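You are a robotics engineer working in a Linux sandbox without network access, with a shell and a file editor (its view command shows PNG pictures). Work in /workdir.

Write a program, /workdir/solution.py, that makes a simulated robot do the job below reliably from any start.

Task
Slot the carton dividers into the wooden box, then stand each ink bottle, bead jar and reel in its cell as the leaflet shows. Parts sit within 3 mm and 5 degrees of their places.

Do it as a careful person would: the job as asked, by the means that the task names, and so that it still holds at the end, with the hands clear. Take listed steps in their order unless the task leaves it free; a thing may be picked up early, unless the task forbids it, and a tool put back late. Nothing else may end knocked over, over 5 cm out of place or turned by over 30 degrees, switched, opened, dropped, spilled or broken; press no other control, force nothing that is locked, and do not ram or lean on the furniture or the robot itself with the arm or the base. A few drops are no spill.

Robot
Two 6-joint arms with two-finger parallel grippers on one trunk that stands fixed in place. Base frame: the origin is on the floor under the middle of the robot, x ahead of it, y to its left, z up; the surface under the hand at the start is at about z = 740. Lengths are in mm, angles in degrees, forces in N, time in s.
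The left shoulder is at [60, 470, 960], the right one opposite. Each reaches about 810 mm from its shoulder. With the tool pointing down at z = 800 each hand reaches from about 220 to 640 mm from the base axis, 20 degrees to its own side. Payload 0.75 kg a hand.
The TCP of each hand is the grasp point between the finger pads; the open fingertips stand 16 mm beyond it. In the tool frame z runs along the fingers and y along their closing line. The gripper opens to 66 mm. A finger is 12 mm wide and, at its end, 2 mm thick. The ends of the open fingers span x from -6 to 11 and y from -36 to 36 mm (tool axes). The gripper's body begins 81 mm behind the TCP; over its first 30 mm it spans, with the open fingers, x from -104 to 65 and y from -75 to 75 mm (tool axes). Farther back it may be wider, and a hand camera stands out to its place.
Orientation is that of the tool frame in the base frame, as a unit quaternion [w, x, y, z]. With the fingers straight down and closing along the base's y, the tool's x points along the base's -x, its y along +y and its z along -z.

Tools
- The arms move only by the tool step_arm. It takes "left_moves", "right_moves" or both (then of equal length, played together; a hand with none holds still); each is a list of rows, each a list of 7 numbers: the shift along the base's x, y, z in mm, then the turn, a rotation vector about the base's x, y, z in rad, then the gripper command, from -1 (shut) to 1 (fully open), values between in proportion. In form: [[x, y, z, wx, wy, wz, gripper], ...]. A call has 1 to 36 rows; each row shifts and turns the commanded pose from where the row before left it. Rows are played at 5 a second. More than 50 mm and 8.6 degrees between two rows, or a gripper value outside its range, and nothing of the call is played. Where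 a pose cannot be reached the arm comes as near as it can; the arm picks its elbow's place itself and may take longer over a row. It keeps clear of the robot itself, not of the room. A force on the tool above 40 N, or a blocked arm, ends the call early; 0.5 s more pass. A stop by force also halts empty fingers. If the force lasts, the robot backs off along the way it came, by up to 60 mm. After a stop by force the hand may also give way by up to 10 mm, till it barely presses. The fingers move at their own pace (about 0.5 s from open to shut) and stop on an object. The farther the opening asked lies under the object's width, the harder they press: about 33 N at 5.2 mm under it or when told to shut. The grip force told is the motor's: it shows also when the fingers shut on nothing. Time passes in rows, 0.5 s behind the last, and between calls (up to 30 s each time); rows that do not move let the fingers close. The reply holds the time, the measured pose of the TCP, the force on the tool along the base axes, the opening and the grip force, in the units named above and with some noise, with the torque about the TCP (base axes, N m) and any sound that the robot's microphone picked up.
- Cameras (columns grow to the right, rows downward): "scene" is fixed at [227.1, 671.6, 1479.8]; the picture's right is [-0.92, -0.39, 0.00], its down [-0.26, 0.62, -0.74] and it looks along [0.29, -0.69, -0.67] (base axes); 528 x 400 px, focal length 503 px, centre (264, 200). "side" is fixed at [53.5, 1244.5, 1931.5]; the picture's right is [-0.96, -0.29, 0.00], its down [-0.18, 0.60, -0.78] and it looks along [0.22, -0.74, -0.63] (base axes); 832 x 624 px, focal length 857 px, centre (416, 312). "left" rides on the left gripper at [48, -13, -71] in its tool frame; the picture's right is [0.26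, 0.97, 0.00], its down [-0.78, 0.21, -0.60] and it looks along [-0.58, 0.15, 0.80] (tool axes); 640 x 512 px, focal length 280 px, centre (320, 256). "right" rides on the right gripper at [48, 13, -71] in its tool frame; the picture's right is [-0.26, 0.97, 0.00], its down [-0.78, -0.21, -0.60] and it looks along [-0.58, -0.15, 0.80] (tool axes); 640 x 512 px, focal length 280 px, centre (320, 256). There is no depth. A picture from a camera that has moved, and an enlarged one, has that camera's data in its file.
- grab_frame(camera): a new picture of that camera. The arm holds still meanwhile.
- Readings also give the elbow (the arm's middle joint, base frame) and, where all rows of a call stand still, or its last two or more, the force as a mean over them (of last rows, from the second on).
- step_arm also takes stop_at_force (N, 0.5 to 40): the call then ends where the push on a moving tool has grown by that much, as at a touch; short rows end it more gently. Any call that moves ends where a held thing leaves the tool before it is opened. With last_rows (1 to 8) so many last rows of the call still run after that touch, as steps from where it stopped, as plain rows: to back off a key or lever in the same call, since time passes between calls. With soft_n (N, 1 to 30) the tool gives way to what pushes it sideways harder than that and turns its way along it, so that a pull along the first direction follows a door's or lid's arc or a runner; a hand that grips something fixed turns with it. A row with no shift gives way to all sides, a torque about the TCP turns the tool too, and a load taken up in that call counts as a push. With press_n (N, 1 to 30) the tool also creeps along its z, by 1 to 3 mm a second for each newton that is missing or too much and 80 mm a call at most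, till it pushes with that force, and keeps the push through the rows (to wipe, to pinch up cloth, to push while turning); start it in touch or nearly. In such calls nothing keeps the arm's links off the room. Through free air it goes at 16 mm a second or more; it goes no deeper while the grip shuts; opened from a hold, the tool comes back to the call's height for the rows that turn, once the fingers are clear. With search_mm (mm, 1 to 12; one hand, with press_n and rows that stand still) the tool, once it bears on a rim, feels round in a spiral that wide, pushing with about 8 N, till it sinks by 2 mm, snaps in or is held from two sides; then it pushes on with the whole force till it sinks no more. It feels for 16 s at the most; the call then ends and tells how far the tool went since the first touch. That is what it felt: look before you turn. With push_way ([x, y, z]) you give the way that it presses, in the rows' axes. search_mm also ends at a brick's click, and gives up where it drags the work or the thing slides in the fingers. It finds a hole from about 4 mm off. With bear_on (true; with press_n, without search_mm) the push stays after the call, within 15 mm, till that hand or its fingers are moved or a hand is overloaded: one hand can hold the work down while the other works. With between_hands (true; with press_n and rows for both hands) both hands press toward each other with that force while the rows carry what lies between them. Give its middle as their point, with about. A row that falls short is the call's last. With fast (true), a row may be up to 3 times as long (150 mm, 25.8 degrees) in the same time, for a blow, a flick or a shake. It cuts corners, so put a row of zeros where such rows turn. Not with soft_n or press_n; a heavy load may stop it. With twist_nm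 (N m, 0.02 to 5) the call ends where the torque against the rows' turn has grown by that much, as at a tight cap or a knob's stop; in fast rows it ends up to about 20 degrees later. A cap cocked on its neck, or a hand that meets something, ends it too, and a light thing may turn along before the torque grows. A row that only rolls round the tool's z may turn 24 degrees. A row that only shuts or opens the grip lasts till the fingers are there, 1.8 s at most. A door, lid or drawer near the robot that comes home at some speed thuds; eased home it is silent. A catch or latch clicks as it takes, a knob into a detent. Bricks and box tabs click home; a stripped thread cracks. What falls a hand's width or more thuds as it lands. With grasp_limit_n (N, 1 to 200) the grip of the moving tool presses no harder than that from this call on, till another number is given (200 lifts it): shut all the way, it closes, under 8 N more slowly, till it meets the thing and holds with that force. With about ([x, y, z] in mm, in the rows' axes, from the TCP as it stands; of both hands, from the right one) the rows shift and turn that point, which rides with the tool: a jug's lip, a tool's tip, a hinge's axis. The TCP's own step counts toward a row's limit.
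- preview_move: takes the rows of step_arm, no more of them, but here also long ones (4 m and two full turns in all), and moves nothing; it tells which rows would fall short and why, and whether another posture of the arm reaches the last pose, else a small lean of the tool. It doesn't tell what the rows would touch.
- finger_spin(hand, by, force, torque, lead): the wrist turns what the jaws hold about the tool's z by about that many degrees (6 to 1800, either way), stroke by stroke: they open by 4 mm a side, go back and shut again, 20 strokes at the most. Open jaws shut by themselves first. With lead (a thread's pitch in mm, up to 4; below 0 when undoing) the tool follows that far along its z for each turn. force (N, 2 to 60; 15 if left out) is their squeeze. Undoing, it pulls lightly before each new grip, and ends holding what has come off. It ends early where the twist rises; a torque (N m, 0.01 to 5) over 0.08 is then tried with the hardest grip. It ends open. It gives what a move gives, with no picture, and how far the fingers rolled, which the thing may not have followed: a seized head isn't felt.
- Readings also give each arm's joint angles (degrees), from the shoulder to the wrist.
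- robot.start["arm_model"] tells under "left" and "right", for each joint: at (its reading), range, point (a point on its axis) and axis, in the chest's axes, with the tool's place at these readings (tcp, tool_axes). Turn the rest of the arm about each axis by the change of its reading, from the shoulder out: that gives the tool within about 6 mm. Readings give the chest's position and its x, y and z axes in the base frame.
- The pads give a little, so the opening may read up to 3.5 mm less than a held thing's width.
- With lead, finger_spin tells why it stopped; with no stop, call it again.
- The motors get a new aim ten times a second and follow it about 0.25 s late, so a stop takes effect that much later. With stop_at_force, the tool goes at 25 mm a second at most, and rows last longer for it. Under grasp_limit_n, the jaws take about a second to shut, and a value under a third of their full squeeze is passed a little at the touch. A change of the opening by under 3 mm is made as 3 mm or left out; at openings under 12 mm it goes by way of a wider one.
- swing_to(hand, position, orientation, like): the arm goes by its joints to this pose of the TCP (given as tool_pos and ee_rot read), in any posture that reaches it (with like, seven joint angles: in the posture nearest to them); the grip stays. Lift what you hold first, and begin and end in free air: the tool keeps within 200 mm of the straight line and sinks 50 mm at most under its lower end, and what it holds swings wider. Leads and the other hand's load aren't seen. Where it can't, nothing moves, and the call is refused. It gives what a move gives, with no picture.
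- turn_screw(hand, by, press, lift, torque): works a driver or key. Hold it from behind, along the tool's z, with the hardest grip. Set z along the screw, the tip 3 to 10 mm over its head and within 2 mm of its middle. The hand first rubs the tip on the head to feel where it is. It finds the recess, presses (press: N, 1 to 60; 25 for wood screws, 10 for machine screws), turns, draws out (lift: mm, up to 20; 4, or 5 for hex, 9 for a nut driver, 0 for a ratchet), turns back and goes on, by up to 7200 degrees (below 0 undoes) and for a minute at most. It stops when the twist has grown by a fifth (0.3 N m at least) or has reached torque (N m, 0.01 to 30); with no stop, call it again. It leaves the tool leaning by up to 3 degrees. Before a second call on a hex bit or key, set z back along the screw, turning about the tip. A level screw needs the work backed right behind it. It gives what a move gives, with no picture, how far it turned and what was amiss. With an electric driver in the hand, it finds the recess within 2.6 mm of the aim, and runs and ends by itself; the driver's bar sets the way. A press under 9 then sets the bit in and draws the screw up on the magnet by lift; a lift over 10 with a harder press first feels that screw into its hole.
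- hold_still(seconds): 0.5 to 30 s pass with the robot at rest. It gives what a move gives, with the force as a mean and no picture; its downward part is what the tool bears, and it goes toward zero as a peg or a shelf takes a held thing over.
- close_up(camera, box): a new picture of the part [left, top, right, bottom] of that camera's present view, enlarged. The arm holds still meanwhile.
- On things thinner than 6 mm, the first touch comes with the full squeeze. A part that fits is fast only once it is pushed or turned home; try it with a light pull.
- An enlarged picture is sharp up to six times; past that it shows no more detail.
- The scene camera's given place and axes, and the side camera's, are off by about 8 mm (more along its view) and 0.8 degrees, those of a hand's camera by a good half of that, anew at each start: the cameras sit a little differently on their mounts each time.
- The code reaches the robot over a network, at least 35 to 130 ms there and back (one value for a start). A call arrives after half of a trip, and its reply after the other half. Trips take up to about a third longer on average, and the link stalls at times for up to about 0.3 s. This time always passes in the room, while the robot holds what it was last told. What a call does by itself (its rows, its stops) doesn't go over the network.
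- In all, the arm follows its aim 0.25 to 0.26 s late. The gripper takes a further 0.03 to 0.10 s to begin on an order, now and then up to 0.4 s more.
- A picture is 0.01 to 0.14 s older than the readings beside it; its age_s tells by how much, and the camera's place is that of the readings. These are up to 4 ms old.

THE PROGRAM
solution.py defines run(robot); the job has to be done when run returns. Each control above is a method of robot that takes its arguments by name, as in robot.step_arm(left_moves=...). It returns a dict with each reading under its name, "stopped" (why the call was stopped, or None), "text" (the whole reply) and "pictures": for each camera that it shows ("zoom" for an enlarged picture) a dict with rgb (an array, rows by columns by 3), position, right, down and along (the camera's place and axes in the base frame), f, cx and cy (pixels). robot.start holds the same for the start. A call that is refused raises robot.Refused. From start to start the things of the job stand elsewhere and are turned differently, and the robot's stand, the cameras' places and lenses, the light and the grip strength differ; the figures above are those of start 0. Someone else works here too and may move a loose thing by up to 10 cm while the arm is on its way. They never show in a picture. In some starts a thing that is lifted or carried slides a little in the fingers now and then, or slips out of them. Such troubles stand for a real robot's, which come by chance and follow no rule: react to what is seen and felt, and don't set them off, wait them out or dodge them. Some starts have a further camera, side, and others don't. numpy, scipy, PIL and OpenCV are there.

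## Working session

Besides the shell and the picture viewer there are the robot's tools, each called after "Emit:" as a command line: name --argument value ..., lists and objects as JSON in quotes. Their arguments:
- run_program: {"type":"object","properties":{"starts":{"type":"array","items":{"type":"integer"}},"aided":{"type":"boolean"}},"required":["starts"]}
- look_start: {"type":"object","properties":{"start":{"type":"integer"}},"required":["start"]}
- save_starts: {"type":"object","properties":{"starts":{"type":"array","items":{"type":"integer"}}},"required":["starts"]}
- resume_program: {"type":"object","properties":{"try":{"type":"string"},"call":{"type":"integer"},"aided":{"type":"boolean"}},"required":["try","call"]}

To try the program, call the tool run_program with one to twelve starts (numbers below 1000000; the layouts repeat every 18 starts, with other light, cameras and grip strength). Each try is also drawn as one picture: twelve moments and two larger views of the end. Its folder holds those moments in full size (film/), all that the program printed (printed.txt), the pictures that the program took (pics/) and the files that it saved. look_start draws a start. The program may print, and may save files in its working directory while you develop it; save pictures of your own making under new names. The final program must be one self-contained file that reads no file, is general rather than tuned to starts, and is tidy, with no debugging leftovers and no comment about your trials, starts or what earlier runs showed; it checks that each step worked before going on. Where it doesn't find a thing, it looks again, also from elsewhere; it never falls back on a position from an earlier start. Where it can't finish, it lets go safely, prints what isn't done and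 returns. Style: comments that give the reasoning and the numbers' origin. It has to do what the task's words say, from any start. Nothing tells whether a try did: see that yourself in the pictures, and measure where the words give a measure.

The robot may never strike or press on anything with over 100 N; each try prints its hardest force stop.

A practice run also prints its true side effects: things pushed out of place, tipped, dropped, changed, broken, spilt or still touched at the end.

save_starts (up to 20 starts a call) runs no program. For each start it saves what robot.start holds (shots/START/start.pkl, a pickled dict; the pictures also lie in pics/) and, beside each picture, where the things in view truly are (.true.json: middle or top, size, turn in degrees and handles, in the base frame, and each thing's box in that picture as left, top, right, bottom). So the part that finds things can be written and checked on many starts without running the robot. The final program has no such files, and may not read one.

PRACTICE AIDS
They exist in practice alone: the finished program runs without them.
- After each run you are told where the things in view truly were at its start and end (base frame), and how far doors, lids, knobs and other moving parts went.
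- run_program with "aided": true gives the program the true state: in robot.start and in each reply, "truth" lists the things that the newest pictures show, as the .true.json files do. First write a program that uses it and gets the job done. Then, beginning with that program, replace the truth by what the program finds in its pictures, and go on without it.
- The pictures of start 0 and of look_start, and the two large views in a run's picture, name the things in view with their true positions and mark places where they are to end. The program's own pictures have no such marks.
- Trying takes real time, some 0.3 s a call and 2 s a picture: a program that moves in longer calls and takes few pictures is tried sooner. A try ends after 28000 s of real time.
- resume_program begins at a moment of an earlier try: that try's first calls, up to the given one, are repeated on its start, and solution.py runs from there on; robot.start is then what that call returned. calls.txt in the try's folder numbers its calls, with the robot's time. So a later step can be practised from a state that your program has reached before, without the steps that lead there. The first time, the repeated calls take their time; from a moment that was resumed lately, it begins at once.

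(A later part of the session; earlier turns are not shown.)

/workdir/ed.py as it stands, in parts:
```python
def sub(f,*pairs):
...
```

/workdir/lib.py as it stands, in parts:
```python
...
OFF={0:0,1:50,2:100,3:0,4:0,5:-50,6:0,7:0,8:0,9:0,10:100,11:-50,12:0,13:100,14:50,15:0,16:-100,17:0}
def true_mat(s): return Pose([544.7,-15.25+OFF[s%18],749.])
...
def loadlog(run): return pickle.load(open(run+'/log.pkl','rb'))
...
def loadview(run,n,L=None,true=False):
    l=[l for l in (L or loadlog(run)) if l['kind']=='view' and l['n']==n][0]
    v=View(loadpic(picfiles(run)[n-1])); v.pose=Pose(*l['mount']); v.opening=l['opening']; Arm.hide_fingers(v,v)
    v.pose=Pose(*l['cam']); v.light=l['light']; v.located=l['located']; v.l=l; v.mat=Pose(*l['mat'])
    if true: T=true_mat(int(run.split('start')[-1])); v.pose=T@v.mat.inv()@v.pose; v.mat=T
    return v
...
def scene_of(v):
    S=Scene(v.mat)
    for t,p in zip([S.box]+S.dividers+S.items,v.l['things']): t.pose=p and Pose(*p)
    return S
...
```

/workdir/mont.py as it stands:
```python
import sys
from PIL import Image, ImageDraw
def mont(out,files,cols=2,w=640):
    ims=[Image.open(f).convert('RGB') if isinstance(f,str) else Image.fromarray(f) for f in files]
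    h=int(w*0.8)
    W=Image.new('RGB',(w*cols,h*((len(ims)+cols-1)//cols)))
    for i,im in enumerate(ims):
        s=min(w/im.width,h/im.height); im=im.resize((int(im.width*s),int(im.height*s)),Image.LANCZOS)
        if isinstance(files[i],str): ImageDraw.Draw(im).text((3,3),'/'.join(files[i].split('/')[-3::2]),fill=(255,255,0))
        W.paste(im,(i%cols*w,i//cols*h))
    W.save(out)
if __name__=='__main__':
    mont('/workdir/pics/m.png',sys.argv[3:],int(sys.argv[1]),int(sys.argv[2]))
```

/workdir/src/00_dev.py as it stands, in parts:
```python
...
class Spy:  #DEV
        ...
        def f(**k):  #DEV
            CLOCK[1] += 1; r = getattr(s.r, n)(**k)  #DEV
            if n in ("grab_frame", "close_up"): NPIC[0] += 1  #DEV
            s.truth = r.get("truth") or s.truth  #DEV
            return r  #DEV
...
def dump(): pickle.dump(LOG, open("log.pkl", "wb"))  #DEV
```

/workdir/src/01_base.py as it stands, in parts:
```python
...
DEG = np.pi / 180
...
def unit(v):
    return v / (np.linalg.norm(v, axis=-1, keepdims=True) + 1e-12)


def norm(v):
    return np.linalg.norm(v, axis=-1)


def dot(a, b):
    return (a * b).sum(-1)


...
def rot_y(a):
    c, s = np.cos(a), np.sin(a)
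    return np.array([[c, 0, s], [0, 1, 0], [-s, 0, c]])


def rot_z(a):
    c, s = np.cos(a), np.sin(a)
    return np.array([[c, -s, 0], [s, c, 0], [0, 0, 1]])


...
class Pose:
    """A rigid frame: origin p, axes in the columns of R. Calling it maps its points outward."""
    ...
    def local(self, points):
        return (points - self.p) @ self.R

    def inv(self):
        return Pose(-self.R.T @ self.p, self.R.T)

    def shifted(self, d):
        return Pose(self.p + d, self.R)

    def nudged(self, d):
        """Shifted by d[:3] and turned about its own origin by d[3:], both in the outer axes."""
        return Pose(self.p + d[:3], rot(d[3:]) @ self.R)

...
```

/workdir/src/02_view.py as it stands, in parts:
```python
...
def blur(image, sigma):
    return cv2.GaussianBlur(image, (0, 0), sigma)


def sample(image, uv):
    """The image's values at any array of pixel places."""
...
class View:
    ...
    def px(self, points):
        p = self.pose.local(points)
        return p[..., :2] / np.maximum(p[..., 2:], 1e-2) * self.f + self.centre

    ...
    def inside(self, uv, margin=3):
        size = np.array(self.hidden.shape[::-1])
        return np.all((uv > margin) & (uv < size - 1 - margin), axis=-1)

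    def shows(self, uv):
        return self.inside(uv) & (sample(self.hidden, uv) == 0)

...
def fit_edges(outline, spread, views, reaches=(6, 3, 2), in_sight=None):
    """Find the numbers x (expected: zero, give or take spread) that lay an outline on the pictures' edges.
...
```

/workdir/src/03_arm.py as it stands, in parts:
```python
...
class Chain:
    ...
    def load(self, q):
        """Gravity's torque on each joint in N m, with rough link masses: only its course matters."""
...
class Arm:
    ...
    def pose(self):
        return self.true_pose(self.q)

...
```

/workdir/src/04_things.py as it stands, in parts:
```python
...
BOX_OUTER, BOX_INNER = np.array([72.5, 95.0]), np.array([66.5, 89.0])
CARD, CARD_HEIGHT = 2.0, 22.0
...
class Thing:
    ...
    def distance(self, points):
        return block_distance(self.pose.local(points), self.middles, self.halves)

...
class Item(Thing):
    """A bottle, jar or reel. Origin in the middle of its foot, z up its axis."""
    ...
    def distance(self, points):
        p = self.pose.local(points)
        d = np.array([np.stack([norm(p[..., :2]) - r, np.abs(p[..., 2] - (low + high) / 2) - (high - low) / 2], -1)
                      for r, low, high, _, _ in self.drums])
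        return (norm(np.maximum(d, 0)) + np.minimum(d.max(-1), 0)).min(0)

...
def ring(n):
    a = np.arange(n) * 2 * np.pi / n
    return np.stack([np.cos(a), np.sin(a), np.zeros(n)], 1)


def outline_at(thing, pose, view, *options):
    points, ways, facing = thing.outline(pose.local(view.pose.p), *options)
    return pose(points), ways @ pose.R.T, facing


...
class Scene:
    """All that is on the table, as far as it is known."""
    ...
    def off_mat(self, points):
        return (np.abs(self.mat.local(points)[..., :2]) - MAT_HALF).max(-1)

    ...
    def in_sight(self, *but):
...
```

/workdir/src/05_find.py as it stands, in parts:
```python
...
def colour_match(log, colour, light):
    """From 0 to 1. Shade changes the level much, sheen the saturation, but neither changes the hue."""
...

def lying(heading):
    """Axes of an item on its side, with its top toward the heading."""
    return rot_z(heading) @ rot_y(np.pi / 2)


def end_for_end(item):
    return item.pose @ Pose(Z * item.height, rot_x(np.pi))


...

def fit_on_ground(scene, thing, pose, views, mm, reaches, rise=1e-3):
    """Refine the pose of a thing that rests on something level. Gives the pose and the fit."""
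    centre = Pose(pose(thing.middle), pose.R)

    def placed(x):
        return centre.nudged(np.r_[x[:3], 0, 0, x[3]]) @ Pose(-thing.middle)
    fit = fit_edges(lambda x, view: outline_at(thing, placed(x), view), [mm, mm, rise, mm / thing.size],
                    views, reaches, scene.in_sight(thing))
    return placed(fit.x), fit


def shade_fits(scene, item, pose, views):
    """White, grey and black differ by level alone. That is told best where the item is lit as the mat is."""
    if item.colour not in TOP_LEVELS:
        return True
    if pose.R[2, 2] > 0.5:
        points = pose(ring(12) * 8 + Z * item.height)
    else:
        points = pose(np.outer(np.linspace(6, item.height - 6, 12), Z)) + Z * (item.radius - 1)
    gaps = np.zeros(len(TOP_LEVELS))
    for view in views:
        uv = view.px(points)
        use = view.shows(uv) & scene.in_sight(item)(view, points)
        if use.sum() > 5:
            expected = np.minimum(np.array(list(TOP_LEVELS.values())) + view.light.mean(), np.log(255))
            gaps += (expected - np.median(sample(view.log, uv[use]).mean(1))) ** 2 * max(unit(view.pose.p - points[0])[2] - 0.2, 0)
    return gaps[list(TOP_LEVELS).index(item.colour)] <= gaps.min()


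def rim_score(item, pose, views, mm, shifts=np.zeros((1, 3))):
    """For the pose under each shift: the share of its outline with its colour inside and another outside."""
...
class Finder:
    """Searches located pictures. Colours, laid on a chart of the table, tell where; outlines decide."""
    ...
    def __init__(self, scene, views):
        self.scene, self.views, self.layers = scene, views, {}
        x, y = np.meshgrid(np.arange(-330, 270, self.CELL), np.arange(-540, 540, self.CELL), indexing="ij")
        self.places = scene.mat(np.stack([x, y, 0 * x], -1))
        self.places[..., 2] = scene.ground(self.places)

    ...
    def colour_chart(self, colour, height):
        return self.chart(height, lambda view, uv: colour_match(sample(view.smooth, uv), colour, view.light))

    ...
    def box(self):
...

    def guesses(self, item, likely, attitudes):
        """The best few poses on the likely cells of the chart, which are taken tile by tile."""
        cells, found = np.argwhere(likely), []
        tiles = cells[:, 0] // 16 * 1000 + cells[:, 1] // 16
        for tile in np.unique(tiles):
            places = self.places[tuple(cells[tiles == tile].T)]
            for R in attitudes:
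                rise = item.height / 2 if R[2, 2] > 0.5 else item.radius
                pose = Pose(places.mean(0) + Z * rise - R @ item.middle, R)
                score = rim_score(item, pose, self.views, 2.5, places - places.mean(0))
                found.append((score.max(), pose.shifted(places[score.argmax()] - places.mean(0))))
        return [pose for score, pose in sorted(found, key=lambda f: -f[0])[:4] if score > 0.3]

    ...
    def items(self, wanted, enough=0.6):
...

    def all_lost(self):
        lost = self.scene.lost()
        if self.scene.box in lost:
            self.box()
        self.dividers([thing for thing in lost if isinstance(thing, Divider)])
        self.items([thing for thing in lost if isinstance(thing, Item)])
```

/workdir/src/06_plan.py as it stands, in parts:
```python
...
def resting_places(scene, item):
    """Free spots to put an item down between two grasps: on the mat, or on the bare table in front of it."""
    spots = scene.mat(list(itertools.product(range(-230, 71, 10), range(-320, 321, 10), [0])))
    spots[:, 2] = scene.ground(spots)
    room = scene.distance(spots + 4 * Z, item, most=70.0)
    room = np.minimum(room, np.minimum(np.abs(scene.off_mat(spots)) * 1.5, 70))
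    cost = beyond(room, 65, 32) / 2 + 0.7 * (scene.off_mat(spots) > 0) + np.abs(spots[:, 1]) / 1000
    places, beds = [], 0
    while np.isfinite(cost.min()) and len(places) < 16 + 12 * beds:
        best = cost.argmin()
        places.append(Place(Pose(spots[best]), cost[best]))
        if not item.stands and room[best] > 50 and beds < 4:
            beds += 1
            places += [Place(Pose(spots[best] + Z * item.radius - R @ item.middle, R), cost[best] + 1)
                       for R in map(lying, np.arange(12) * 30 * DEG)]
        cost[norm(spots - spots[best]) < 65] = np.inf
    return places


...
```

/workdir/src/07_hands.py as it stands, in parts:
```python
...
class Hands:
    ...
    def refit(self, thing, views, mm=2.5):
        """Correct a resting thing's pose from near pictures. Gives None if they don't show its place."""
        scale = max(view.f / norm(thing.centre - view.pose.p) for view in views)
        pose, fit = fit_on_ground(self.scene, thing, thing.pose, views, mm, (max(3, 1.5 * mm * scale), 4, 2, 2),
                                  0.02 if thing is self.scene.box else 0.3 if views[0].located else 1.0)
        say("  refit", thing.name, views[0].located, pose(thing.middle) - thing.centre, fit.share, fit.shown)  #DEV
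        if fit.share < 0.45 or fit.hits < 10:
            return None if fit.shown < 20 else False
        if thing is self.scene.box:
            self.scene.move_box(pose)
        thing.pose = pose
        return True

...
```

```bash
cd /workdir; ./py - <<E
from lib import *
for s in (0,18,36,54,59,61,62,63,66,69):
    L=loadlog(f'runs/016_start{s}')
    T=[l for l in L if l['kind']=='truth']
    for l in T[3::4]:
        c=l['name'].split()[0]; t=[t for t in l['truth'] if t['name'].startswith(c)]
        if t:
            t=t[0]; print(s,l['n'],l['name'],np.array(t['centre'])-[525,-15+OFF[s%18],749],'tilt',t['tilt'],t['foot_top_z'],t['size'])
E
```

```text
0 132 green bottle [  88. -135.   29.] tilt 0 [749.0, 807.0] [33.0, 33.0, 58.0]
0 138 teal jar [ 4. 25. 28.] tilt 0 [754.0, 801.0] [34.0, 34.0, 47.0]
0 144 white reel [-30.  49.  53.] tilt 0 [776.0, 828.0] [32.0, 32.0, 52.0]
0 150 pink jar [ 4. 67. 28.] tilt 0 [754.0, 801.0] [34.0, 34.0, 47.0]
18 123 brown reel [-51.  31.  33.] tilt 52 [751.0, 812.0] [32.0, 32.0, 52.0]
18 129 blue bottle [  52. -131.   29.] tilt 0 [749.0, 807.0] [33.0, 33.0, 58.0]
18 135 white reel [ 7. 69. 33.] tilt 54 [749.0, 816.0] [32.0, 32.0, 52.0]
18 141 green bottle [ 47. -20.  34.] tilt 0 [754.0, 812.0] [33.0, 33.0, 58.0]
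36 140 yellow bottle [48. 17. 34.] tilt 0 [754.0, 812.0] [33.0, 33.0, 58.0]
36 146 white reel [-42.  69.  31.] tilt 0 [754.0, 806.0] [32.0, 32.0, 52.0]
36 152 green bottle [ 44. -18.  34.] tilt 0 [754.0, 812.0] [33.0, 33.0, 58.0]
36 158 purple jar [ -3. -28.  34.] tilt 56 [751.0, 815.0] [34.0, 34.0, 47.0]
54 138 white reel [-53.  72.  35.] tilt 32 [750.0, 817.0] [32.0, 32.0, 52.0]
54 144 blue bottle [ 47. -60.  32.] tilt 62 [748.0, 814.0] [33.0, 33.0, 58.0]
54 150 yellow bottle [41. 18. 34.] tilt 0 [754.0, 812.0] [33.0, 33.0, 58.0]
54 156 green bottle [102. -87.  16.] tilt 91 [746.0, 784.0] [33.0, 33.0, 58.0]
59 142 blue bottle [ 39. -59.  32.] tilt 64 [750.0, 811.0] [33.0, 33.0, 58.0]
59 148 grey reel [-53. -14.  33.] tilt 50 [748.0, 816.0] [32.0, 32.0, 52.0]
59 154 red bottle [36. 75. 36.] tilt 44 [750.0, 820.0] [33.0, 33.0, 58.0]
59 160 orange jar [  2. -64.  33.] tilt 51 [749.0, 815.0] [34.0, 34.0, 47.0]
61 114 brown reel [-44.  28.  31.] tilt 0 [754.0, 806.0] [32.0, 32.0, 52.0]
61 120 green bottle [ 37. -14.  35.] tilt 48 [748.0, 820.0] [33.0, 33.0, 58.0]
61 126 yellow bottle [48. 24. 34.] tilt 0 [754.0, 812.0] [33.0, 33.0, 58.0]
61 132 grey reel [-52. -15.  33.] tilt 52 [750.0, 814.0] [32.0, 32.0, 52.0]
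62 132 yellow bottle [50. 26. 34.] tilt 0 [754.0, 812.0] [33.0, 33.0, 58.0]
62 138 grey reel [-51. -14.  33.] tilt 52 [750.0, 814.0] [32.0, 32.0, 52.0]
62 144 teal jar [-4. 23. 33.] tilt 47 [750.0, 814.0] [34.0, 34.0, 47.0]
62 150 white reel [-44.  67.  31.] tilt 0 [754.0, 806.0] [32.0, 32.0, 52.0]
63 133 white reel [ 1. 17. 33.] tilt 57 [750.0, 815.0] [32.0, 32.0, 52.0]
63 139 red bottle [52. 74. 34.] tilt 77 [755.0, 810.0] [33.0, 33.0, 58.0]
63 145 teal jar [-3. 62. 33.] tilt 131 [751.0, 813.0] [34.0, 34.0, 47.0]
63 151 brown reel [-48.  27.  34.] tilt 56 [750.0, 816.0] [32.0, 32.0, 52.0]
66 140 orange jar [ -5. -63.  32.] tilt 45 [748.0, 814.0] [34.0, 34.0, 47.0]
66 146 yellow bottle [41. 22. 34.] tilt 0 [754.0, 812.0] [33.0, 33.0, 58.0]
66 152 red bottle [46. 64. 34.] tilt 0 [754.0, 812.0] [33.0, 33.0, 58.0]
66 158 grey reel [  19. -117.   26.] tilt 0 [749.0, 801.0] [32.0, 32.0, 52.0]
69 111 green bottle [ 35. -17.  37.] tilt 49 [751.0, 820.0] [33.0, 33.0, 58.0]
69 117 blue bottle [ 47. -58.  37.] tilt 48 [751.0, 820.0] [33.0, 33.0, 58.0]
69 123 grey reel [-41. -21.  31.] tilt 0 [754.0, 806.0] [32.0, 32.0, 52.0]
69 129 orange jar [ 15. -93.  50.] tilt 0 [776.0, 823.0] [34.0, 34.0, 47.0]
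```

```bash
cd /workdir; ./py - <<E
from lib import *
from mont import mont
ims=[]
for s,ns in ((59,(157,158,159,160)),(63,(148,149,150,151))):
    run=f'runs/016_start{s}'; L=loadlog(run)
    for n in ns:
        v=loadview(run,n,L); c=v.px(scene_of(v).box.pose([0,0,20])).astype(int); c=np.clip(c,[160,128],[480,384])
        ims.append(cv2.resize(v.rgb[c[1]-128:c[1]+128,c[0]-160:c[0]+160],None,fx=2,fy=2)); print(n,v.located)
mont('pics/m.png',ims,4,480)
E
```

```text
157 True
158 True
159 True
160 True
148 True
149 True
150 True
151 True
```

View /workdir/pics/m.png

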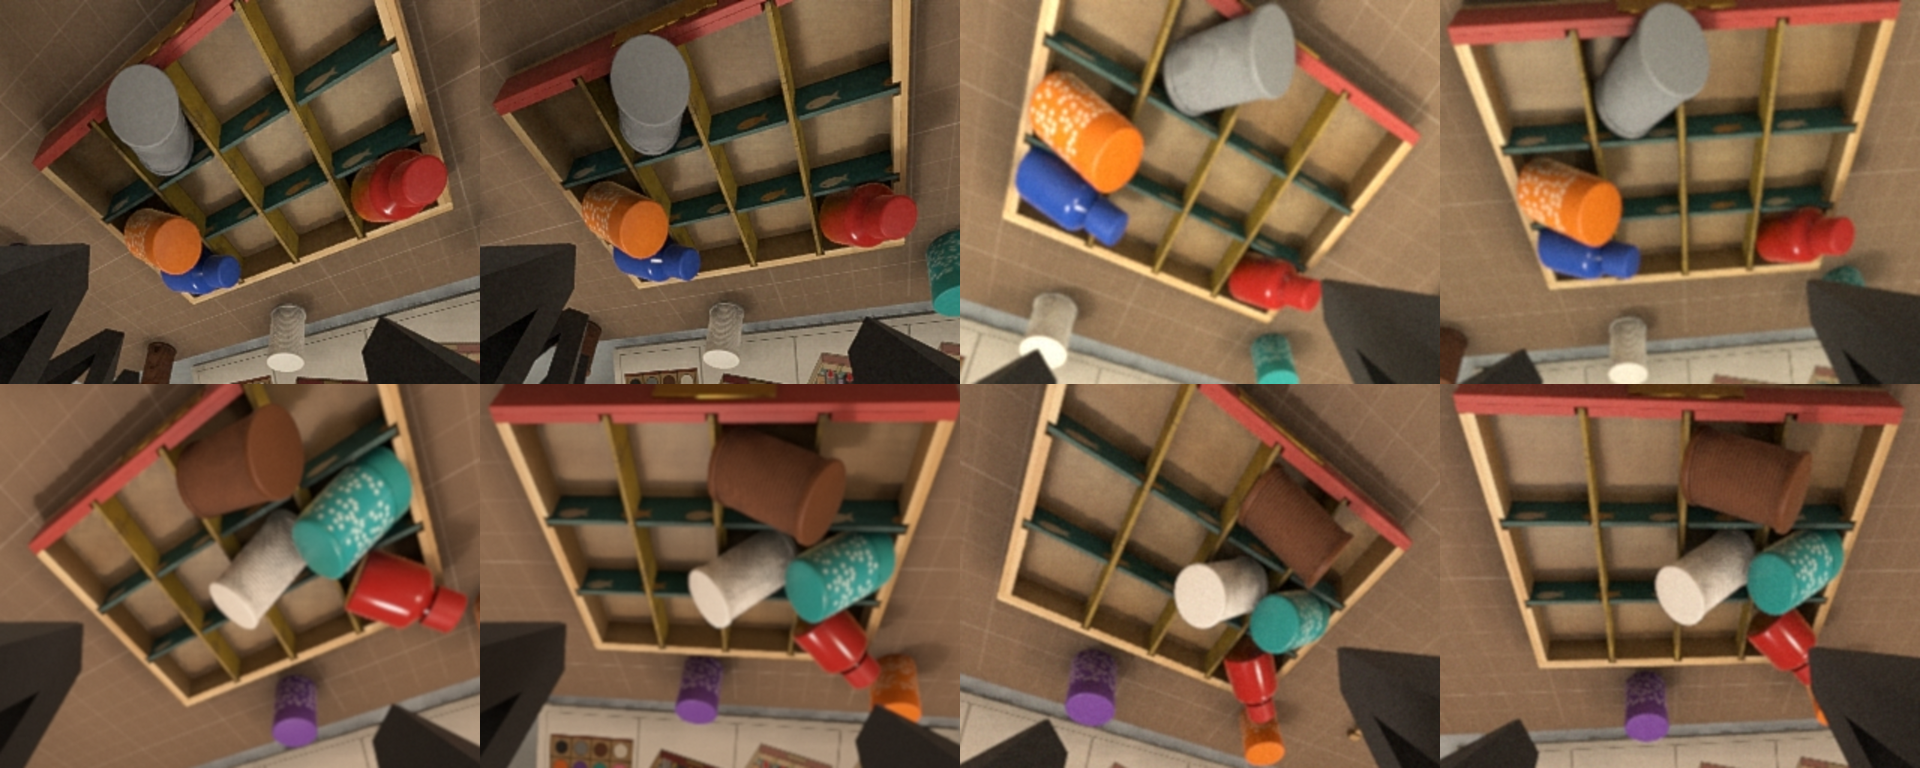

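```bash
cd /workdir; cp -r src keep/src_016; cat ed.py; ./py - <<'E'
from ed import sub
sub('05',
('def lying(heading):','def end_for_end'),
'''def tipped(heading, tilt=90):
    """Axes of an item that is tipped over by so many degrees, with its top toward the heading."""
    return rot_z(heading * DEG) @ rot_y(tilt * DEG)


''',
('def fit_on_ground(','def shade_fits'),
'''def fit_at_rest(scene, thing, pose, views, mm, reaches, rise=1e-3):
    """Refine the pose of a resting thing. Its height and tilt are only open if it leans. Gives the pose and the fit."""
    centre, hinge = Pose(pose(thing.middle), pose.R), unit(np.cross(Z, pose.R[:, 2]))
    leans = 0.02 < abs(pose.R[2, 2]) < 0.995

    def placed(x):
        return centre.nudged(np.r_[0, 0, 0, x[4] * hinge]).nudged(np.r_[x[:3], x[3] * Z]) @ Pose(-thing.middle)
    spread = [mm, mm, mm if leans else rise, mm / thing.size, mm / thing.size if leans else 1e-5]
    fit = fit_edges(lambda x, view: outline_at(thing, placed(x), view), spread, views, reaches, scene.in_sight(thing))
    return placed(fit.x), fit


''',
('    def guesses(self','    def all_lost'),
'''    def likely(self, item, height):
        """The chart's cells over which there is, at that height, a free ball of the item's colour with edges near it."""
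        if height not in self.near_edges:       # even surfaces give steps of 0.01
            self.near_edges[height] = self.chart(height, lambda view, uv: sample(self.steps[view], uv) > 0.016) > 0.4
        chart = blur(self.colour_chart(item.colour, height), 2.5) * self.near_edges[height]
        likely = chart > max(0.3, 0.6 * chart.max())
        likely[likely] = self.scene.distance(self.places[likely] + height * Z, item) > 10
        return likely

    def best_pose(self, item, likely, attitudes, lifts=(0,), mm=2.5):
        """Try the attitudes, so far off the ground, on the likely cells, tile by tile; then refine the best few."""
        cells, found = np.argwhere(likely), []
        cells = cells[(cells % 2).all(1)] if len(attitudes) > 1 else cells
        tiles = cells[:, 0] // 16 * 1000 + cells[:, 1] // 16
        for tile in np.unique(tiles):
            places = self.places[tuple(cells[tiles == tile].T)]
            shifts = np.concatenate([places - places.mean(0) + lift * Z for lift in lifts])
            for R in attitudes:
                pose = Pose(places.mean(0) - R @ item.middle * [1, 1, 0] - (item.hull @ R[2]).min() * Z, R)
                score = rim_score(item, pose, self.views, mm, shifts)
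                found.append((score.max(), pose.shifted(shifts[score.argmax()])))
        return max([(0, None)] + [self.judged(item, pose, mm) for score, pose in sorted(found, key=lambda f: -f[0])[:4] if score > 0.3],
                   key=lambda f: f[0])

    def judged(self, item, pose, mm):
        pose, fit = fit_at_rest(self.scene, item, pose, self.views, 3, (10, 6, 6, 3, 2) if mm > 3 else (6, 3, 2))
        if self.scene.distance(pose([item.middle]), item)[0] < 12 or not shade_fits(self.scene, item, pose, self.views):
            return 0, pose
        return (fit.hits / (fit.shown + 8) + rim_score(item, pose, self.views, 1.5)[0]) / 2, pose

    def item(self, item, enough=0.6):
        scene, turn = self.scene, 360 if item.kind == "bottle" else 180     # the others' ends look alike from afar
        likely = self.likely(item, 16)
        found = [self.best_pose(item, likely, [np.eye(3)])]
        if found[0][0] < 0.75:
            found.append(self.best_pose(item, likely, [tipped(heading) for heading in range(0, turn, 15)]))
        if found[-1][0] < 0.75 and item.last_pose and scene.box.pose:
            # Having fallen on the box, it may lean in a cell or on a wall, or lie on top.
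            likely = self.likely(item, 28) | self.likely(item, 50)
            likely &= (np.abs(scene.box.pose.local(self.places)[..., :2]) < BOX_OUTER + 25).all(-1)
            attitudes = [tipped(heading, tilt) for tilt in range(0, turn // 2 + 1, 20)
                         for heading in np.arange(0, 360, 20 / max(np.sin(tilt * DEG), 0.01))]
            found.append(self.best_pose(item, likely, attitudes, (0, 11, CARD_HEIGHT, 35, 50), 4))
        score, pose = max(found, key=lambda f: f[0])
        item.score, item.scores = score, [f[0] for f in found]  #DEV
        if score > enough:
            item.pose = pose
            foot, top = scene.off_mat(pose([0 * Z, item.height * Z]))
            if turn == 180 and abs(pose.R[2, 2]) < 0.02 and top < foot - 1:
                item.pose = end_for_end(item)       # the best guess is that it has toppled off the mat

''',
'''        self.items([thing for thing in lost if isinstance(thing, Item)])''',
'''        for thing in lost:      # the reels, whose colours tell least, come last
            if isinstance(thing, Item):
                self.item(thing)''',
'''        self.scene, self.views, self.layers = scene, views, {}
''','''        self.scene, self.views, self.layers, self.near_edges = scene, views, {}, {}
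        self.steps = {view: blur(norm(view.smooth - blur(view.smooth, 2.5)), 9) for view in views}
''')
sub('06','for R in map(lying, np.arange(12) * 30 * DEG)]','for R in map(tipped, range(0, 360, 30))]')
E
sed -i 's/fit_on_ground/fit_at_rest/g' src/0*.py exp/t*.py; grep -n "lying(\|\.items(\[" src/*.py exp/t7.py exp/t1[279].py; cat exp/t7.py
cat > exp/t22.py <<'E'
from lib import *
import time
for s in map(int,sys.argv[2:]):
    run=f'runs/016_start{s}'; L=loadlog(run); T=[l for l in L if l['kind']=='truth']; known={}
    for l in T[3::4]:
        V=[loadview(run,n,L) for n in range(l['n']-3,l['n']+1)]; S=scene_of(V[-1]); W=true_mat(s)@S.mat.inv()
        for it in S.items:
            if it.name in known: it.pose=known[it.name]
        it=[i for i in S.items if i.name==l['name']][0]; it.last_pose=Pose()
        t=[t for t in l['truth'] if t['name'].startswith(it.colour)][0]
        t0=time.time(); F=Finder(S,[V[int(c)] for c in sys.argv[1] if V[int(c)].located]); F.item(it,0.1); known[it.name]=it.pose
        print(s,l['n'],it.name,np.round(it.scores,2),'tilt',t['tilt'],it.pose and round(np.arccos(it.pose.R[2,2])/DEG),it.pose and (W(it.centre)-t['centre']).round(1),'%.0fs'%(time.time()-t0),flush=True)
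E
(./py exp/t22.py 0123 0 18 36 54 59 > /tmp/a.txt 2>&1 & ./py exp/t22.py 0123 61 62 63 66 69 > /tmp/b.txt 2>&1; wait; cat /tmp/a.txt /tmp/b.txt)
```

```text
def sub(f,*pairs):
    import glob
    p=glob.glob(f'/workdir/src/{f}*')[0] if f[0].isdigit() else f; t=open(p).read()
    for a,b in zip(pairs[::2],pairs[1::2]):
        if isinstance(a,tuple): i=t.index(a[0]); j=t.index(a[1],i+1) if a[1] else len(t); t=t[:i]+b+t[j:]
        else:
            assert t.count(a)==1,(t.count(a),a); t=t.replace(a,b)
    open(p,'w').write(t)
from lib import *
import time
for s in map(int,sys.argv[1:]) if sys.argv[1:] else SURV:
    V=allviews(f'runs/008_start{s}'); T=true_scene(s); S=Scene(T.mat); t0=time.time(); F=Finder(S,V)
    F.box(); t1=time.time(); F.dividers(S.dividers); t2=time.time(); F.items(S.items); t3=time.time()
    B=S.box.pose
    print(s,'t %.0f %.0f %.0f'%(t1-t0,t2-t1,t3-t2),'box',B and (np.round(B.p[:2]),round(rotvec(B.R)[2]/DEG,1)),'div',[d.pose and round(float(norm(np.r_[(d.pose.p[0]-425)%40-20,d.pose.p[1]-245-OFF[s%18]])),1) for d in S.dividers],'sc',np.array([i.score for i in S.items]),'black',S.items[-1].pose and S.items[-1].centre.round())
    for a,b in zip(S.items,T.items):
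        if a.pose is None: print('   MISSING',a.name)
        elif b.pose is not None and (norm(a.centre-b.centre)>1.5 or a.pose.R[:,2]@b.pose.R[:,2]<.99): print('   off',a.name,a.centre,b.centre,a.pose.R[:,2]@b.pose.R[:,2])
0 132 green bottle [0.74 0.42 0.41] tilt 0 0 [-0.5 -0.1  0. ] 2s
0 138 teal jar [0.72 0.3  0.71] tilt 0 0 [-0.5  0.1  0.5] 1s
0 144 white reel [0.32 0.38 0.95] tilt 0 0 [0.2 0.1 0. ] 6s
0 150 pink jar [0.65 0.25 0.64] tilt 0 0 [-0.3  0.1  0.5] 2s
18 123 brown reel [0.44 0.6  0.85] tilt 52 52 [ 0.2 -0.2 -0.1] 20s
18 129 blue bottle [0.76] tilt 0 0 [-0.  -0.1  0. ] 0s
18 135 white reel [0.5  0.   0.94] tilt 54 53 [-0.1 -0.5  0.9] 5s
18 141 green bottle [0.61 0.34 0.64] tilt 0 6 [ 2.6 -0.3  0.3] 3s
36 140 yellow bottle [0.81] tilt 0 0 [-0.5  0.8  0. ] 0s
36 146 white reel [0.86] tilt 0 0 [-0.2 -0.2  0. ] 1s
36 152 green bottle [0.65 0.37 0.65] tilt 0 0 [-0.1 -0.2  0. ] 3s
36 158 purple jar [0.4  0.44 0.93] tilt 56 55 [-0.6  0.3 -0.1] 2s
54 138 white reel [0.34 0.39 0.88] tilt 32 32 [-0.9 -0.7  0.4] 7s
54 144 blue bottle [0.34 0.42 0.85] tilt 62 62 [-0.9  0.2  0.2] 3s
54 150 yellow bottle [0.81] tilt 0 0 [ 0.3 -0.2  0. ] 0s
54 156 green bottle [0.37 0.71 0.62] tilt 91 90 [-0.2 -0.7  0. ] 2s
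59 142 blue bottle [0.3  0.49 0.82] tilt 64 64 [ 0.9 -0.5 -0.5] 4s
59 148 grey reel [0.41 0.58 0.94] tilt 50 50 [ 0.2 -0.2  0.5] 4s
59 154 red bottle [0.29 0.37 0.76] tilt 44 45 [ 0.6 -0.2 -0.3] 3s
59 160 orange jar [0.52 0.6  0.92] tilt 51 51 [0.8 0.5 0.6] 19s
61 114 brown reel [0.8] tilt 0 0 [ 0.1 -0.4  0. ] 1s
61 120 green bottle [0.31 0.37 0.72] tilt 48 48 [0.1 0.2 0.8] 4s
61 126 yellow bottle [0.72 0.47 0.69] tilt 0 0 [ 0.9 -0.1  0. ] 3s
61 132 grey reel [0.4  0.61 0.91] tilt 52 52 [0.2 0.1 0.2] 6s
62 132 yellow bottle [0.83] tilt 0 0 [0.5 0.1 0. ] 0s
62 138 grey reel [0.45 0.59 0.93] tilt 52 52 [-0.7 -0.3  0.1] 6s
62 144 teal jar [0.35 0.4  0.87] tilt 47 46 [-0.3 -0.2  0.2] 2s
62 150 white reel [0.85] tilt 0 0 [ 0.  -0.1  0. ] 1s
63 133 white reel [0.   0.43 0.92] tilt 57 57 [ 0.  -0.4  0.8] 6s
63 139 red bottle [0.47 0.45 0.75] tilt 77 79 [-0.5  0.2 -0.2] 3s
63 145 teal jar [0.34 0.52 0.79] tilt 131 49 [0.3 0.2 0.3] 2s
63 151 brown reel [0.39 0.56 0.87] tilt 56 55 [0.5 0.  0.1] 17s
66 140 orange jar [0.43 0.62 0.94] tilt 45 45 [-1.2  0.8  0.1] 19s
66 146 yellow bottle [0.75 0.44 0.61] tilt 0 0 [-0.7 -0.6  0. ] 4s
66 152 red bottle [0.69 0.31 0.69] tilt 0 0 [-0.4 -0.4  0. ] 3s
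66 158 grey reel [0.75 0.59 0.75] tilt 0 0 [-0.3  0.1 -0. ] 5s
69 111 green bottle [0.39 0.35 0.74] tilt 49 47 [-0.  -0.8 -0.6] 3s
69 117 blue bottle [0.29 0.36 0.79] tilt 48 47 [-1.  -0.4  0. ] 3s
69 123 grey reel [0.84] tilt 0 0 [-0.6  0.3  0. ] 1s
69 129 orange jar [0.38 0.56 0.86] tilt 0 0 [0.5 0.2 0.6] 17s
```

```bash
cd /workdir; cat > exp/t23.py <<'E'
from lib import *
import time
# false scores: the item's true place is taken by a dummy
for run,ns in [(a.split(':')[0],a.split(':')[1]) for a in sys.argv[1:]]:
    run='runs/'+run; L=loadlog(run); allv=[l['n'] for l in L if l['kind']=='view' and not l.get('zoom')]
    ns=allv[-4:] if ns=='e4' else allv[-2:] if ns=='e2' else allv[:12] if ns=='t' else eval(ns)
    V=[v for v in (loadview(run,n,L) for n in ns) if v.located]; S=scene_of(loadview(run,allv[min(allv.index(ns[-1])+1,len(allv)-1)],L)); F=Finder(S,V); t0=time.time()
    for it in S.items:
        if not it.pose: it.last_pose=Pose(); F.item(it)
    out=[]
    for it in S.items:
        d=Item('x',it.kind); d.pose=it.pose; d.home=it.home; S.parts.append(d); it.pose=None; it.last_pose=Pose()
        F.item(it,0.1); out.append('%s %s'%(it.colour,'/'.join('%d'%(100*x) for x in it.scores))+(' @%s'%S.box.pose.local(it.centre).round() if it.score>.5 else '')); it.pose=d.pose; S.parts.remove(d)
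    print(run,ns,'%.0fs'%(time.time()-t0),', '.join(o for o in out if not o.endswith(' 0/0/0')),flush=True)
E
(./py exp/t23.py 016_start0:e4 016_start18:e2 016_start36:e2 016_start54:e4 015_start65:t 015_start71:e2 > /tmp/a.txt 2>&1 & ./py exp/t23.py 016_start59:e2 016_start61:e2 016_start62:e4 016_start63:e2 015_start74:t 015_start82:e2 > /tmp/b.txt 2>&1; wait; cat /tmp/a.txt /tmp/b.txt)
```

```text
runs/016_start0 [147, 148, 149, 150] 70s red 17/32/36, yellow 32/39/41, green 0/35/39, pink 64/25/64 @[ 3. 67. 29.], purple 24/23/45, orange 46/58/60 @[ 52. -21.  17.], white 40/36/31, brown 37/57/45 @[ 254. -184.    7.], grey 22/42/0, black 29/20/0
runs/016_start18 [140, 141] 47s red 27/45/46, yellow 31/42/32, green 0/33/36, blue 14/16/44, pink 0/35/0, teal 30/51/0 @[180. 178.   8.], purple 27/32/66 @[  98. -111.   59.], orange 45/62/58 @[48. 23. 22.], brown 46/57/38 @[ 253. -169.    7.], grey 39/55/42 @[ 203. -182.    7.], black 0/46/0
runs/016_start36 [157, 158] 31s red 38/43/50 @[ 97. -21.  50.], yellow 0/38/0, green 0/28/55 @[ 25. -22.  74.], teal 33/41/0, purple 0/0/49, orange 48/60/62 @[ 48. -70.  22.], white 37/0/0, brown 50/57/48 @[ 278. -195.    7.], grey 44/54/33 @[ 206. -178.    7.], black 0/16/0
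runs/016_start54 [153, 154, 155, 156] 60s red 23/42/43, yellow 0/28/52 @[16. 16. 73.], green 0/0/52 @[ 85. -77.  44.], blue 0/0/40, pink 22/23/0, teal 0/36/0, purple 0/25/56 @[  96. -102.   61.], orange 49/58/62 @[43. 69. 28.], white 49/46/0, brown 48/63/40 @[ 256. -179.    7.], grey 49/49/0, black 0/63/0 @[-126. -234.    7.]
runs/015_start65 [5, 6, 7, 8, 9, 10, 11, 12, 13, 14, 15, 16] 122s red 0/25/0, yellow 53/51/0 @[  3. 430.  20.], orange 58/62/38 @[  9. 423.   8.], brown 46/56/41 @[ 248. -165.    7.], grey 48/56/0 @[204. 182.   7.], black 28/29/0
runs/015_start71 [287, 289] 16s red 0/0/45, yellow 0/27/0, green 0/0/38, pink 0/19/24, orange 53/57/49 @[ 279. -175.    8.], brown 49/61/46 @[ 252. -184.    7.], grey 49/56/0 @[ 200. -184.    7.], black 33/30/39
runs/016_start59 [159, 160] 46s red 0/26/41, yellow 35/37/41, green 21/14/0, teal 24/32/57 @[ 90. 103.  61.], purple 0/46/0, orange 44/58/54 @[49. 20. 22.], brown 42/59/39 @[ 270. -200.    7.], grey 44/58/36 @[ 205. -130.    7.]
runs/016_start61 [131, 132] 44s red 21/30/0, yellow 0/23/50 @[21. 23. 69.], green 0/0/50 @[ 10. -26.  73.], teal 19/29/51 @[76. 12. 57.], purple 19/28/0, orange 42/50/59 @[43. 66. 28.], brown 49/57/40 @[ 275. -202.    7.], grey 44/55/35 @[ 203. -128.    7.], black 0/0/33
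runs/016_start62 [147, 148, 149, 150] 62s red 23/0/0, yellow 33/36/0, green 9/29/0, teal 0/0/48, purple 22/35/0, orange 49/60/57 @[ 48. -65.  22.], brown 48/60/46 @[ 248. -161.    7.], grey 46/58/0 @[ 199. -130.    7.]
runs/016_start63 [150, 151] 43s yellow 32/38/39, teal 0/0/58 @[-17.  36.  67.], purple 22/25/57 @[ 90. -26.  64.], orange 48/65/60 @[ 48. -68.  22.], brown 38/57/50 @[ 257. -176.    7.], grey 38/56/35 @[ 207. -177.    7.]
runs/015_start74 [5, 6, 7, 8, 9, 10, 11, 12, 13, 14, 15, 16] 119s red 0/35/0, yellow 50/57/0 @[  7. 431.   7.], blue 0/34/0, pink 18/22/0, purple 0/23/44, orange 54/66/42 @[  9. 424.   8.], brown 50/54/47 @[ -96. -508.    7.], grey 51/57/0 @[ 203. -171.    7.], black 0/34/0
runs/015_start82 [260, 262] 21s red 36/39/37, blue 0/0/36, pink 0/30/33, orange 54/54/49 @[ 272. -142.   15.], white 0/59/0 @[ 201. -105.    7.], brown 51/59/52 @[ 257. -153.    7.], grey 44/55/21 @[ 201. -105.    7.]
```

```bash
cd /workdir; cat > exp/t24.py <<'E'
from lib import *
import time
# collect candidates (true and false) with their poses, for scoring experiments
C=[]; oj=Finder.judged
def judged(self,item,pose,mm):
    r=oj(self,item,pose,mm)
    if r[0]>0.42: CUR.append((item.name,r[0],r[1].p,r[1].R))
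    return r
Finder.judged=judged
for a in sys.argv[2:]:
    run,ns=a.split(':'); run='runs/'+run; L=loadlog(run); allv=[l['n'] for l in L if l['kind']=='view' and not l.get('zoom')]
    ns=allv[-4:] if ns=='e4' else allv[-2:] if ns=='e2' else allv[:12] if ns=='t' else eval(ns)
    V=[v for v in (loadview(run,n,L) for n in ns) if v.located]; S=scene_of(loadview(run,allv[min(allv.index(ns[-1])+1,len(allv)-1)],L)); F=Finder(S,V); CUR=[]
    F4=Finder(S,[loadview(run,n,L) for n in allv[-4:]])
    for it in S.items:
        if not it.pose: it.last_pose=Pose(); F4.item(it)
    things=[t.pose and (t.pose.p,t.pose.R) for t in [S.box]+S.parts]; false=[]; true=[]
    for it in S.items:
        d=Item('x',it.kind); d.pose=it.pose; d.home=it.home; S.parts.append(d); it.pose=None; it.last_pose=Pose() if len(ns)<9 else None; CUR=false
        F.item(it,0.1); it.pose=d.pose; S.parts.remove(d)
    C.append((run,[v.l['n'] for v in V],things,false))
pickle.dump(C,open(sys.argv[1],'wb'))
E
(./py exp/t24.py exp/candA.pkl 016_start0:e4 016_start18:e2 016_start36:e2 016_start54:e4 016_start66:e4 015_start65:t 015_start71:e2 015_start71:t 015_start85:t 014_start49:t > /tmp/a.txt 2>&1 & ./py exp/t24.py exp/candB.pkl 016_start59:e2 016_start61:e2 016_start62:e4 016_start63:e2 016_start69:e4 015_start74:t 015_start82:e2 014_start39:t 014_start40:t 014_start55:t > /tmp/b.txt 2>&1; wait; cat /tmp/a.txt /tmp/b.txt)
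```

```text
(no output)
```

```bash
cd /workdir; cat > exp/t25.py <<'E'
from lib import *
C=pickle.load(open('exp/candA.pkl','rb'))+pickle.load(open('exp/candB.pkl','rb'))
def feats(S,V,item,pose):
    pose,fit=fit_at_rest(S,item,pose,V,1,(2,))
    sight=S.in_sight(item); centre=pose(item.middle); A=np.zeros(5); B=np.zeros(2); mm=1.5
    for view in V:
        weight=np.clip(2-norm(centre-view.pose.p)/320,0,1)
        if weight>0 and view.inside(view.px(centre),-60):
            points,ways,facing=outline_at(item,pose,view)
            points,out=points[facing],unit(np.cross(ways,view.pose.p-points))[facing]
            out*=mm*np.sign(dot(points-centre,out))[:,None]
            wi,ou=view.px(np.stack([points-out,points+out])); use=view.shows(wi)*view.shows(ou)*weight*sight(view,points)
            c=sample(view.smooth,wi); o=sample(view.smooth,ou); step=np.clip((norm(c-o)-.05)/.25,0,1); m=colour_match(c,item.colour,view.light); mo=colour_match(o,item.colour,view.light)
            A+=[use.sum(),use@(step*m),use@m,use@mo,use@step]
            inner=np.concatenate([centre+(points-centre)*t for t in (.3,.55,.8)]); uv=view.px(inner); u=view.shows(uv)*weight*sight(view,inner)
            B+=[u.sum(),u@colour_match(sample(view.smooth,uv),item.colour,view.light)]
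    core=pose(np.concatenate([ring(8)*8+Z*z for z in np.arange(6,item.height-5,5)]))
    return [fit.hits/(fit.shown+8),fit.shown,A[1]/(A[0]+10),A[2]/(A[0]+1e-3),A[3]/(A[0]+1e-3),B[1]/(B[0]+1),S.distance(core,item).min(),*S.mat.local(centre)]
out=[]
for run,ns,things,false in C:
    L=loadlog(run); V=[loadview(run,n,L) for n in ns]; S=Scene(V[0].mat)
    for t,p in zip([S.box]+S.parts,things): t.pose=p and Pose(*p)
    for it in S.items:
        if it.pose: out.append((1,run[5:],len(ns),it.colour,it.pose.R[2,2],feats(S,V,it,it.pose)))
    for name,sc,p,R in false:
        it=[i for i in S.items if i.name==name][0]; near=it.pose and norm(it.centre-Pose(p,R)(it.middle))<60
        out.append((-1 if near else 0,run[5:],len(ns),it.colour,R[2,2],feats(S,V,it,Pose(p,R))))
pickle.dump(out,open('exp/feats.pkl','wb'))
E
./py exp/t25.py; ./py - <<'E'
from lib import *
np.set_printoptions(precision=2,suppress=True,linewidth=200)
O=pickle.load(open('exp/feats.pkl','rb'))
sc=lambda o:(o[5][0]+o[5][2])/2
T=sorted([o for o in O if o[0]==1 and o[5][1]>40],key=sc); F=sorted([o for o in O if o[0]<1],key=lambda o:-sc(o))
print(len(T),len(F),'edge shown rim min mout inner pen x y z')
p=lambda o:print(o[0],o[1],o[2],o[3],'%.1f'%o[4],' '.join('%.2f'%x if abs(x)<1.01 else '%d'%x for x in o[5]))
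for o in T[:16]: p(o)
seen=set()
for o in F:
    k=(o[3],round(o[5][7]/60),round(o[5][8]/100))
    if k not in seen and len(seen)<30: seen.add(k); p(o)
E
```

```text
206 496 edge shown rim min mout inner pen x y z
1 016_start18 2 grey 1.0 0.58 54 0.42 0.99 0.78 0.99 30 139 -348 25
1 016_start61 2 teal 1.0 0.61 92 0.57 0.64 0.13 0.74 26 87 15 23
1 016_start0 4 grey 1.0 0.69 105 0.50 0.99 0.80 0.99 30 139 -348 25
1 016_start36 2 teal 1.0 0.65 64 0.56 0.73 0.02 0.93 30 135 156 23
1 016_start18 2 teal 1.0 0.70 47 0.52 0.72 0.06 0.95 30 136 155 23
1 016_start54 4 grey 1.0 0.73 96 0.49 0.96 0.75 0.99 30 139 -348 25
1 016_start63 2 orange 1.0 0.62 49 0.63 0.92 0.79 0.88 30 86 122 23
1 016_start18 2 green 1.0 0.69 117 0.58 0.64 0.01 0.91 5 29 -20 34
1 014_start39 12 grey 1.0 0.78 260 0.55 0.97 0.56 1.00 30 109 -350 25
1 016_start63 2 purple 1.0 0.73 120 0.64 0.76 0.14 0.97 30 96 -25 23
1 016_start59 2 teal 1.0 0.84 73 0.53 0.64 0.04 0.96 30 91 127 23
1 016_start36 2 green 1.0 0.73 103 0.64 0.70 0.00 0.88 6 24 -17 34
1 016_start61 2 white 1.0 0.73 94 0.64 0.96 0.79 0.99 30 137 -52 26
1 015_start82 2 teal 1.0 0.89 92 0.52 0.57 0.03 0.70 6 -19 22 28
1 015_start65 12 teal 1.0 0.83 325 0.59 0.62 0.07 0.91 30 90 -169 23
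1 015_start65 12 grey 1.0 0.81 298 0.61 0.97 0.51 1.00 30 95 -354 25
0 016_start0 4 pink 1.0 0.87 110 0.78 0.85 0.00 0.81 6 -16 67 28
0 015_start85 12 grey 0.0 0.72 266 0.61 0.89 0.80 0.98 30 184 -181 6
0 015_start74 12 orange 0.0 0.63 260 0.69 0.88 0.68 0.80 30 -10 424 7
-1 016_start66 4 orange 0.7 0.58 240 0.71 0.81 0.58 0.90 19 -49 -42 65
-1 016_start18 2 purple 0.6 0.60 93 0.69 0.84 0.44 0.95 25 78 -109 59
0 016_start54 4 brown -0.0 0.71 145 0.56 0.78 0.49 0.87 30 232 -183 7
-1 016_start66 4 orange -0.0 0.59 167 0.67 0.76 0.67 0.79 1 25 -65 21
0 016_start0 4 orange 0.1 0.55 135 0.69 0.90 0.70 0.86 1 33 -21 16
0 016_start54 4 orange 0.6 0.57 163 0.66 0.84 0.61 0.90 2 24 68 27
0 016_start54 4 orange 0.2 0.60 113 0.63 0.87 0.62 0.91 1 32 68 17
-1 016_start18 2 teal -0.0 0.63 52 0.58 0.87 0.35 0.97 30 161 178 7
0 016_start18 2 orange 0.0 0.52 65 0.69 0.94 0.72 0.84 3 29 24 21
0 016_start59 2 grey 0.0 0.65 90 0.53 0.94 0.74 0.99 30 184 -131 7
0 015_start82 2 white 0.0 0.61 106 0.56 0.96 0.68 1.00 30 180 -105 6
0 014_start40 12 brown 0.0 0.58 392 0.58 0.76 0.43 0.83 30 231 -122 6
0 015_start74 12 yellow -0.0 0.56 279 0.60 0.95 0.86 0.99 30 -12 431 7
-1 016_start54 4 black 0.0 0.56 48 0.59 1.00 0.52 0.99 1 -149 -231 6
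0 015_start71 2 orange -0.0 0.61 120 0.52 0.77 0.52 0.79 30 254 -196 7
0 015_start65 12 grey -0.0 0.59 304 0.54 0.99 0.98 0.98 30 184 182 7
-1 016_start63 2 purple 0.6 0.63 92 0.50 0.66 0.36 0.90 30 68 -28 63
-1 016_start63 2 teal 0.7 0.60 120 0.53 0.64 0.18 0.82 10 -36 41 62
0 015_start82 2 orange 1.0 0.62 120 0.50 0.82 0.68 0.65 30 250 -141 14
-1 016_start66 4 yellow 0.7 0.54 228 0.57 0.70 0.55 0.79 21 -2 21 69
-1 016_start59 2 teal 0.6 0.54 67 0.55 0.71 0.45 0.86 30 70 101 60
0 014_start49 12 orange 1.0 0.48 60 0.60 0.97 0.73 0.98 30 -133 518 14
0 015_start74 12 brown -0.0 0.60 90 0.48 0.77 0.72 0.70 30 -115 -507 7
-1 016_start59 2 red 0.8 0.52 104 0.56 0.80 0.49 0.94 9 -0.29 61 58
-1 016_start36 2 green 0.8 0.63 110 0.45 0.51 0.16 0.81 16 4 -23 73
0 015_start85 12 grey 0.0 0.55 221 0.53 0.86 0.57 0.95 30 -52 393 7
-1 016_start61 2 teal 0.5 0.54 107 0.52 0.65 0.32 0.67 0.72 56 13 55
```

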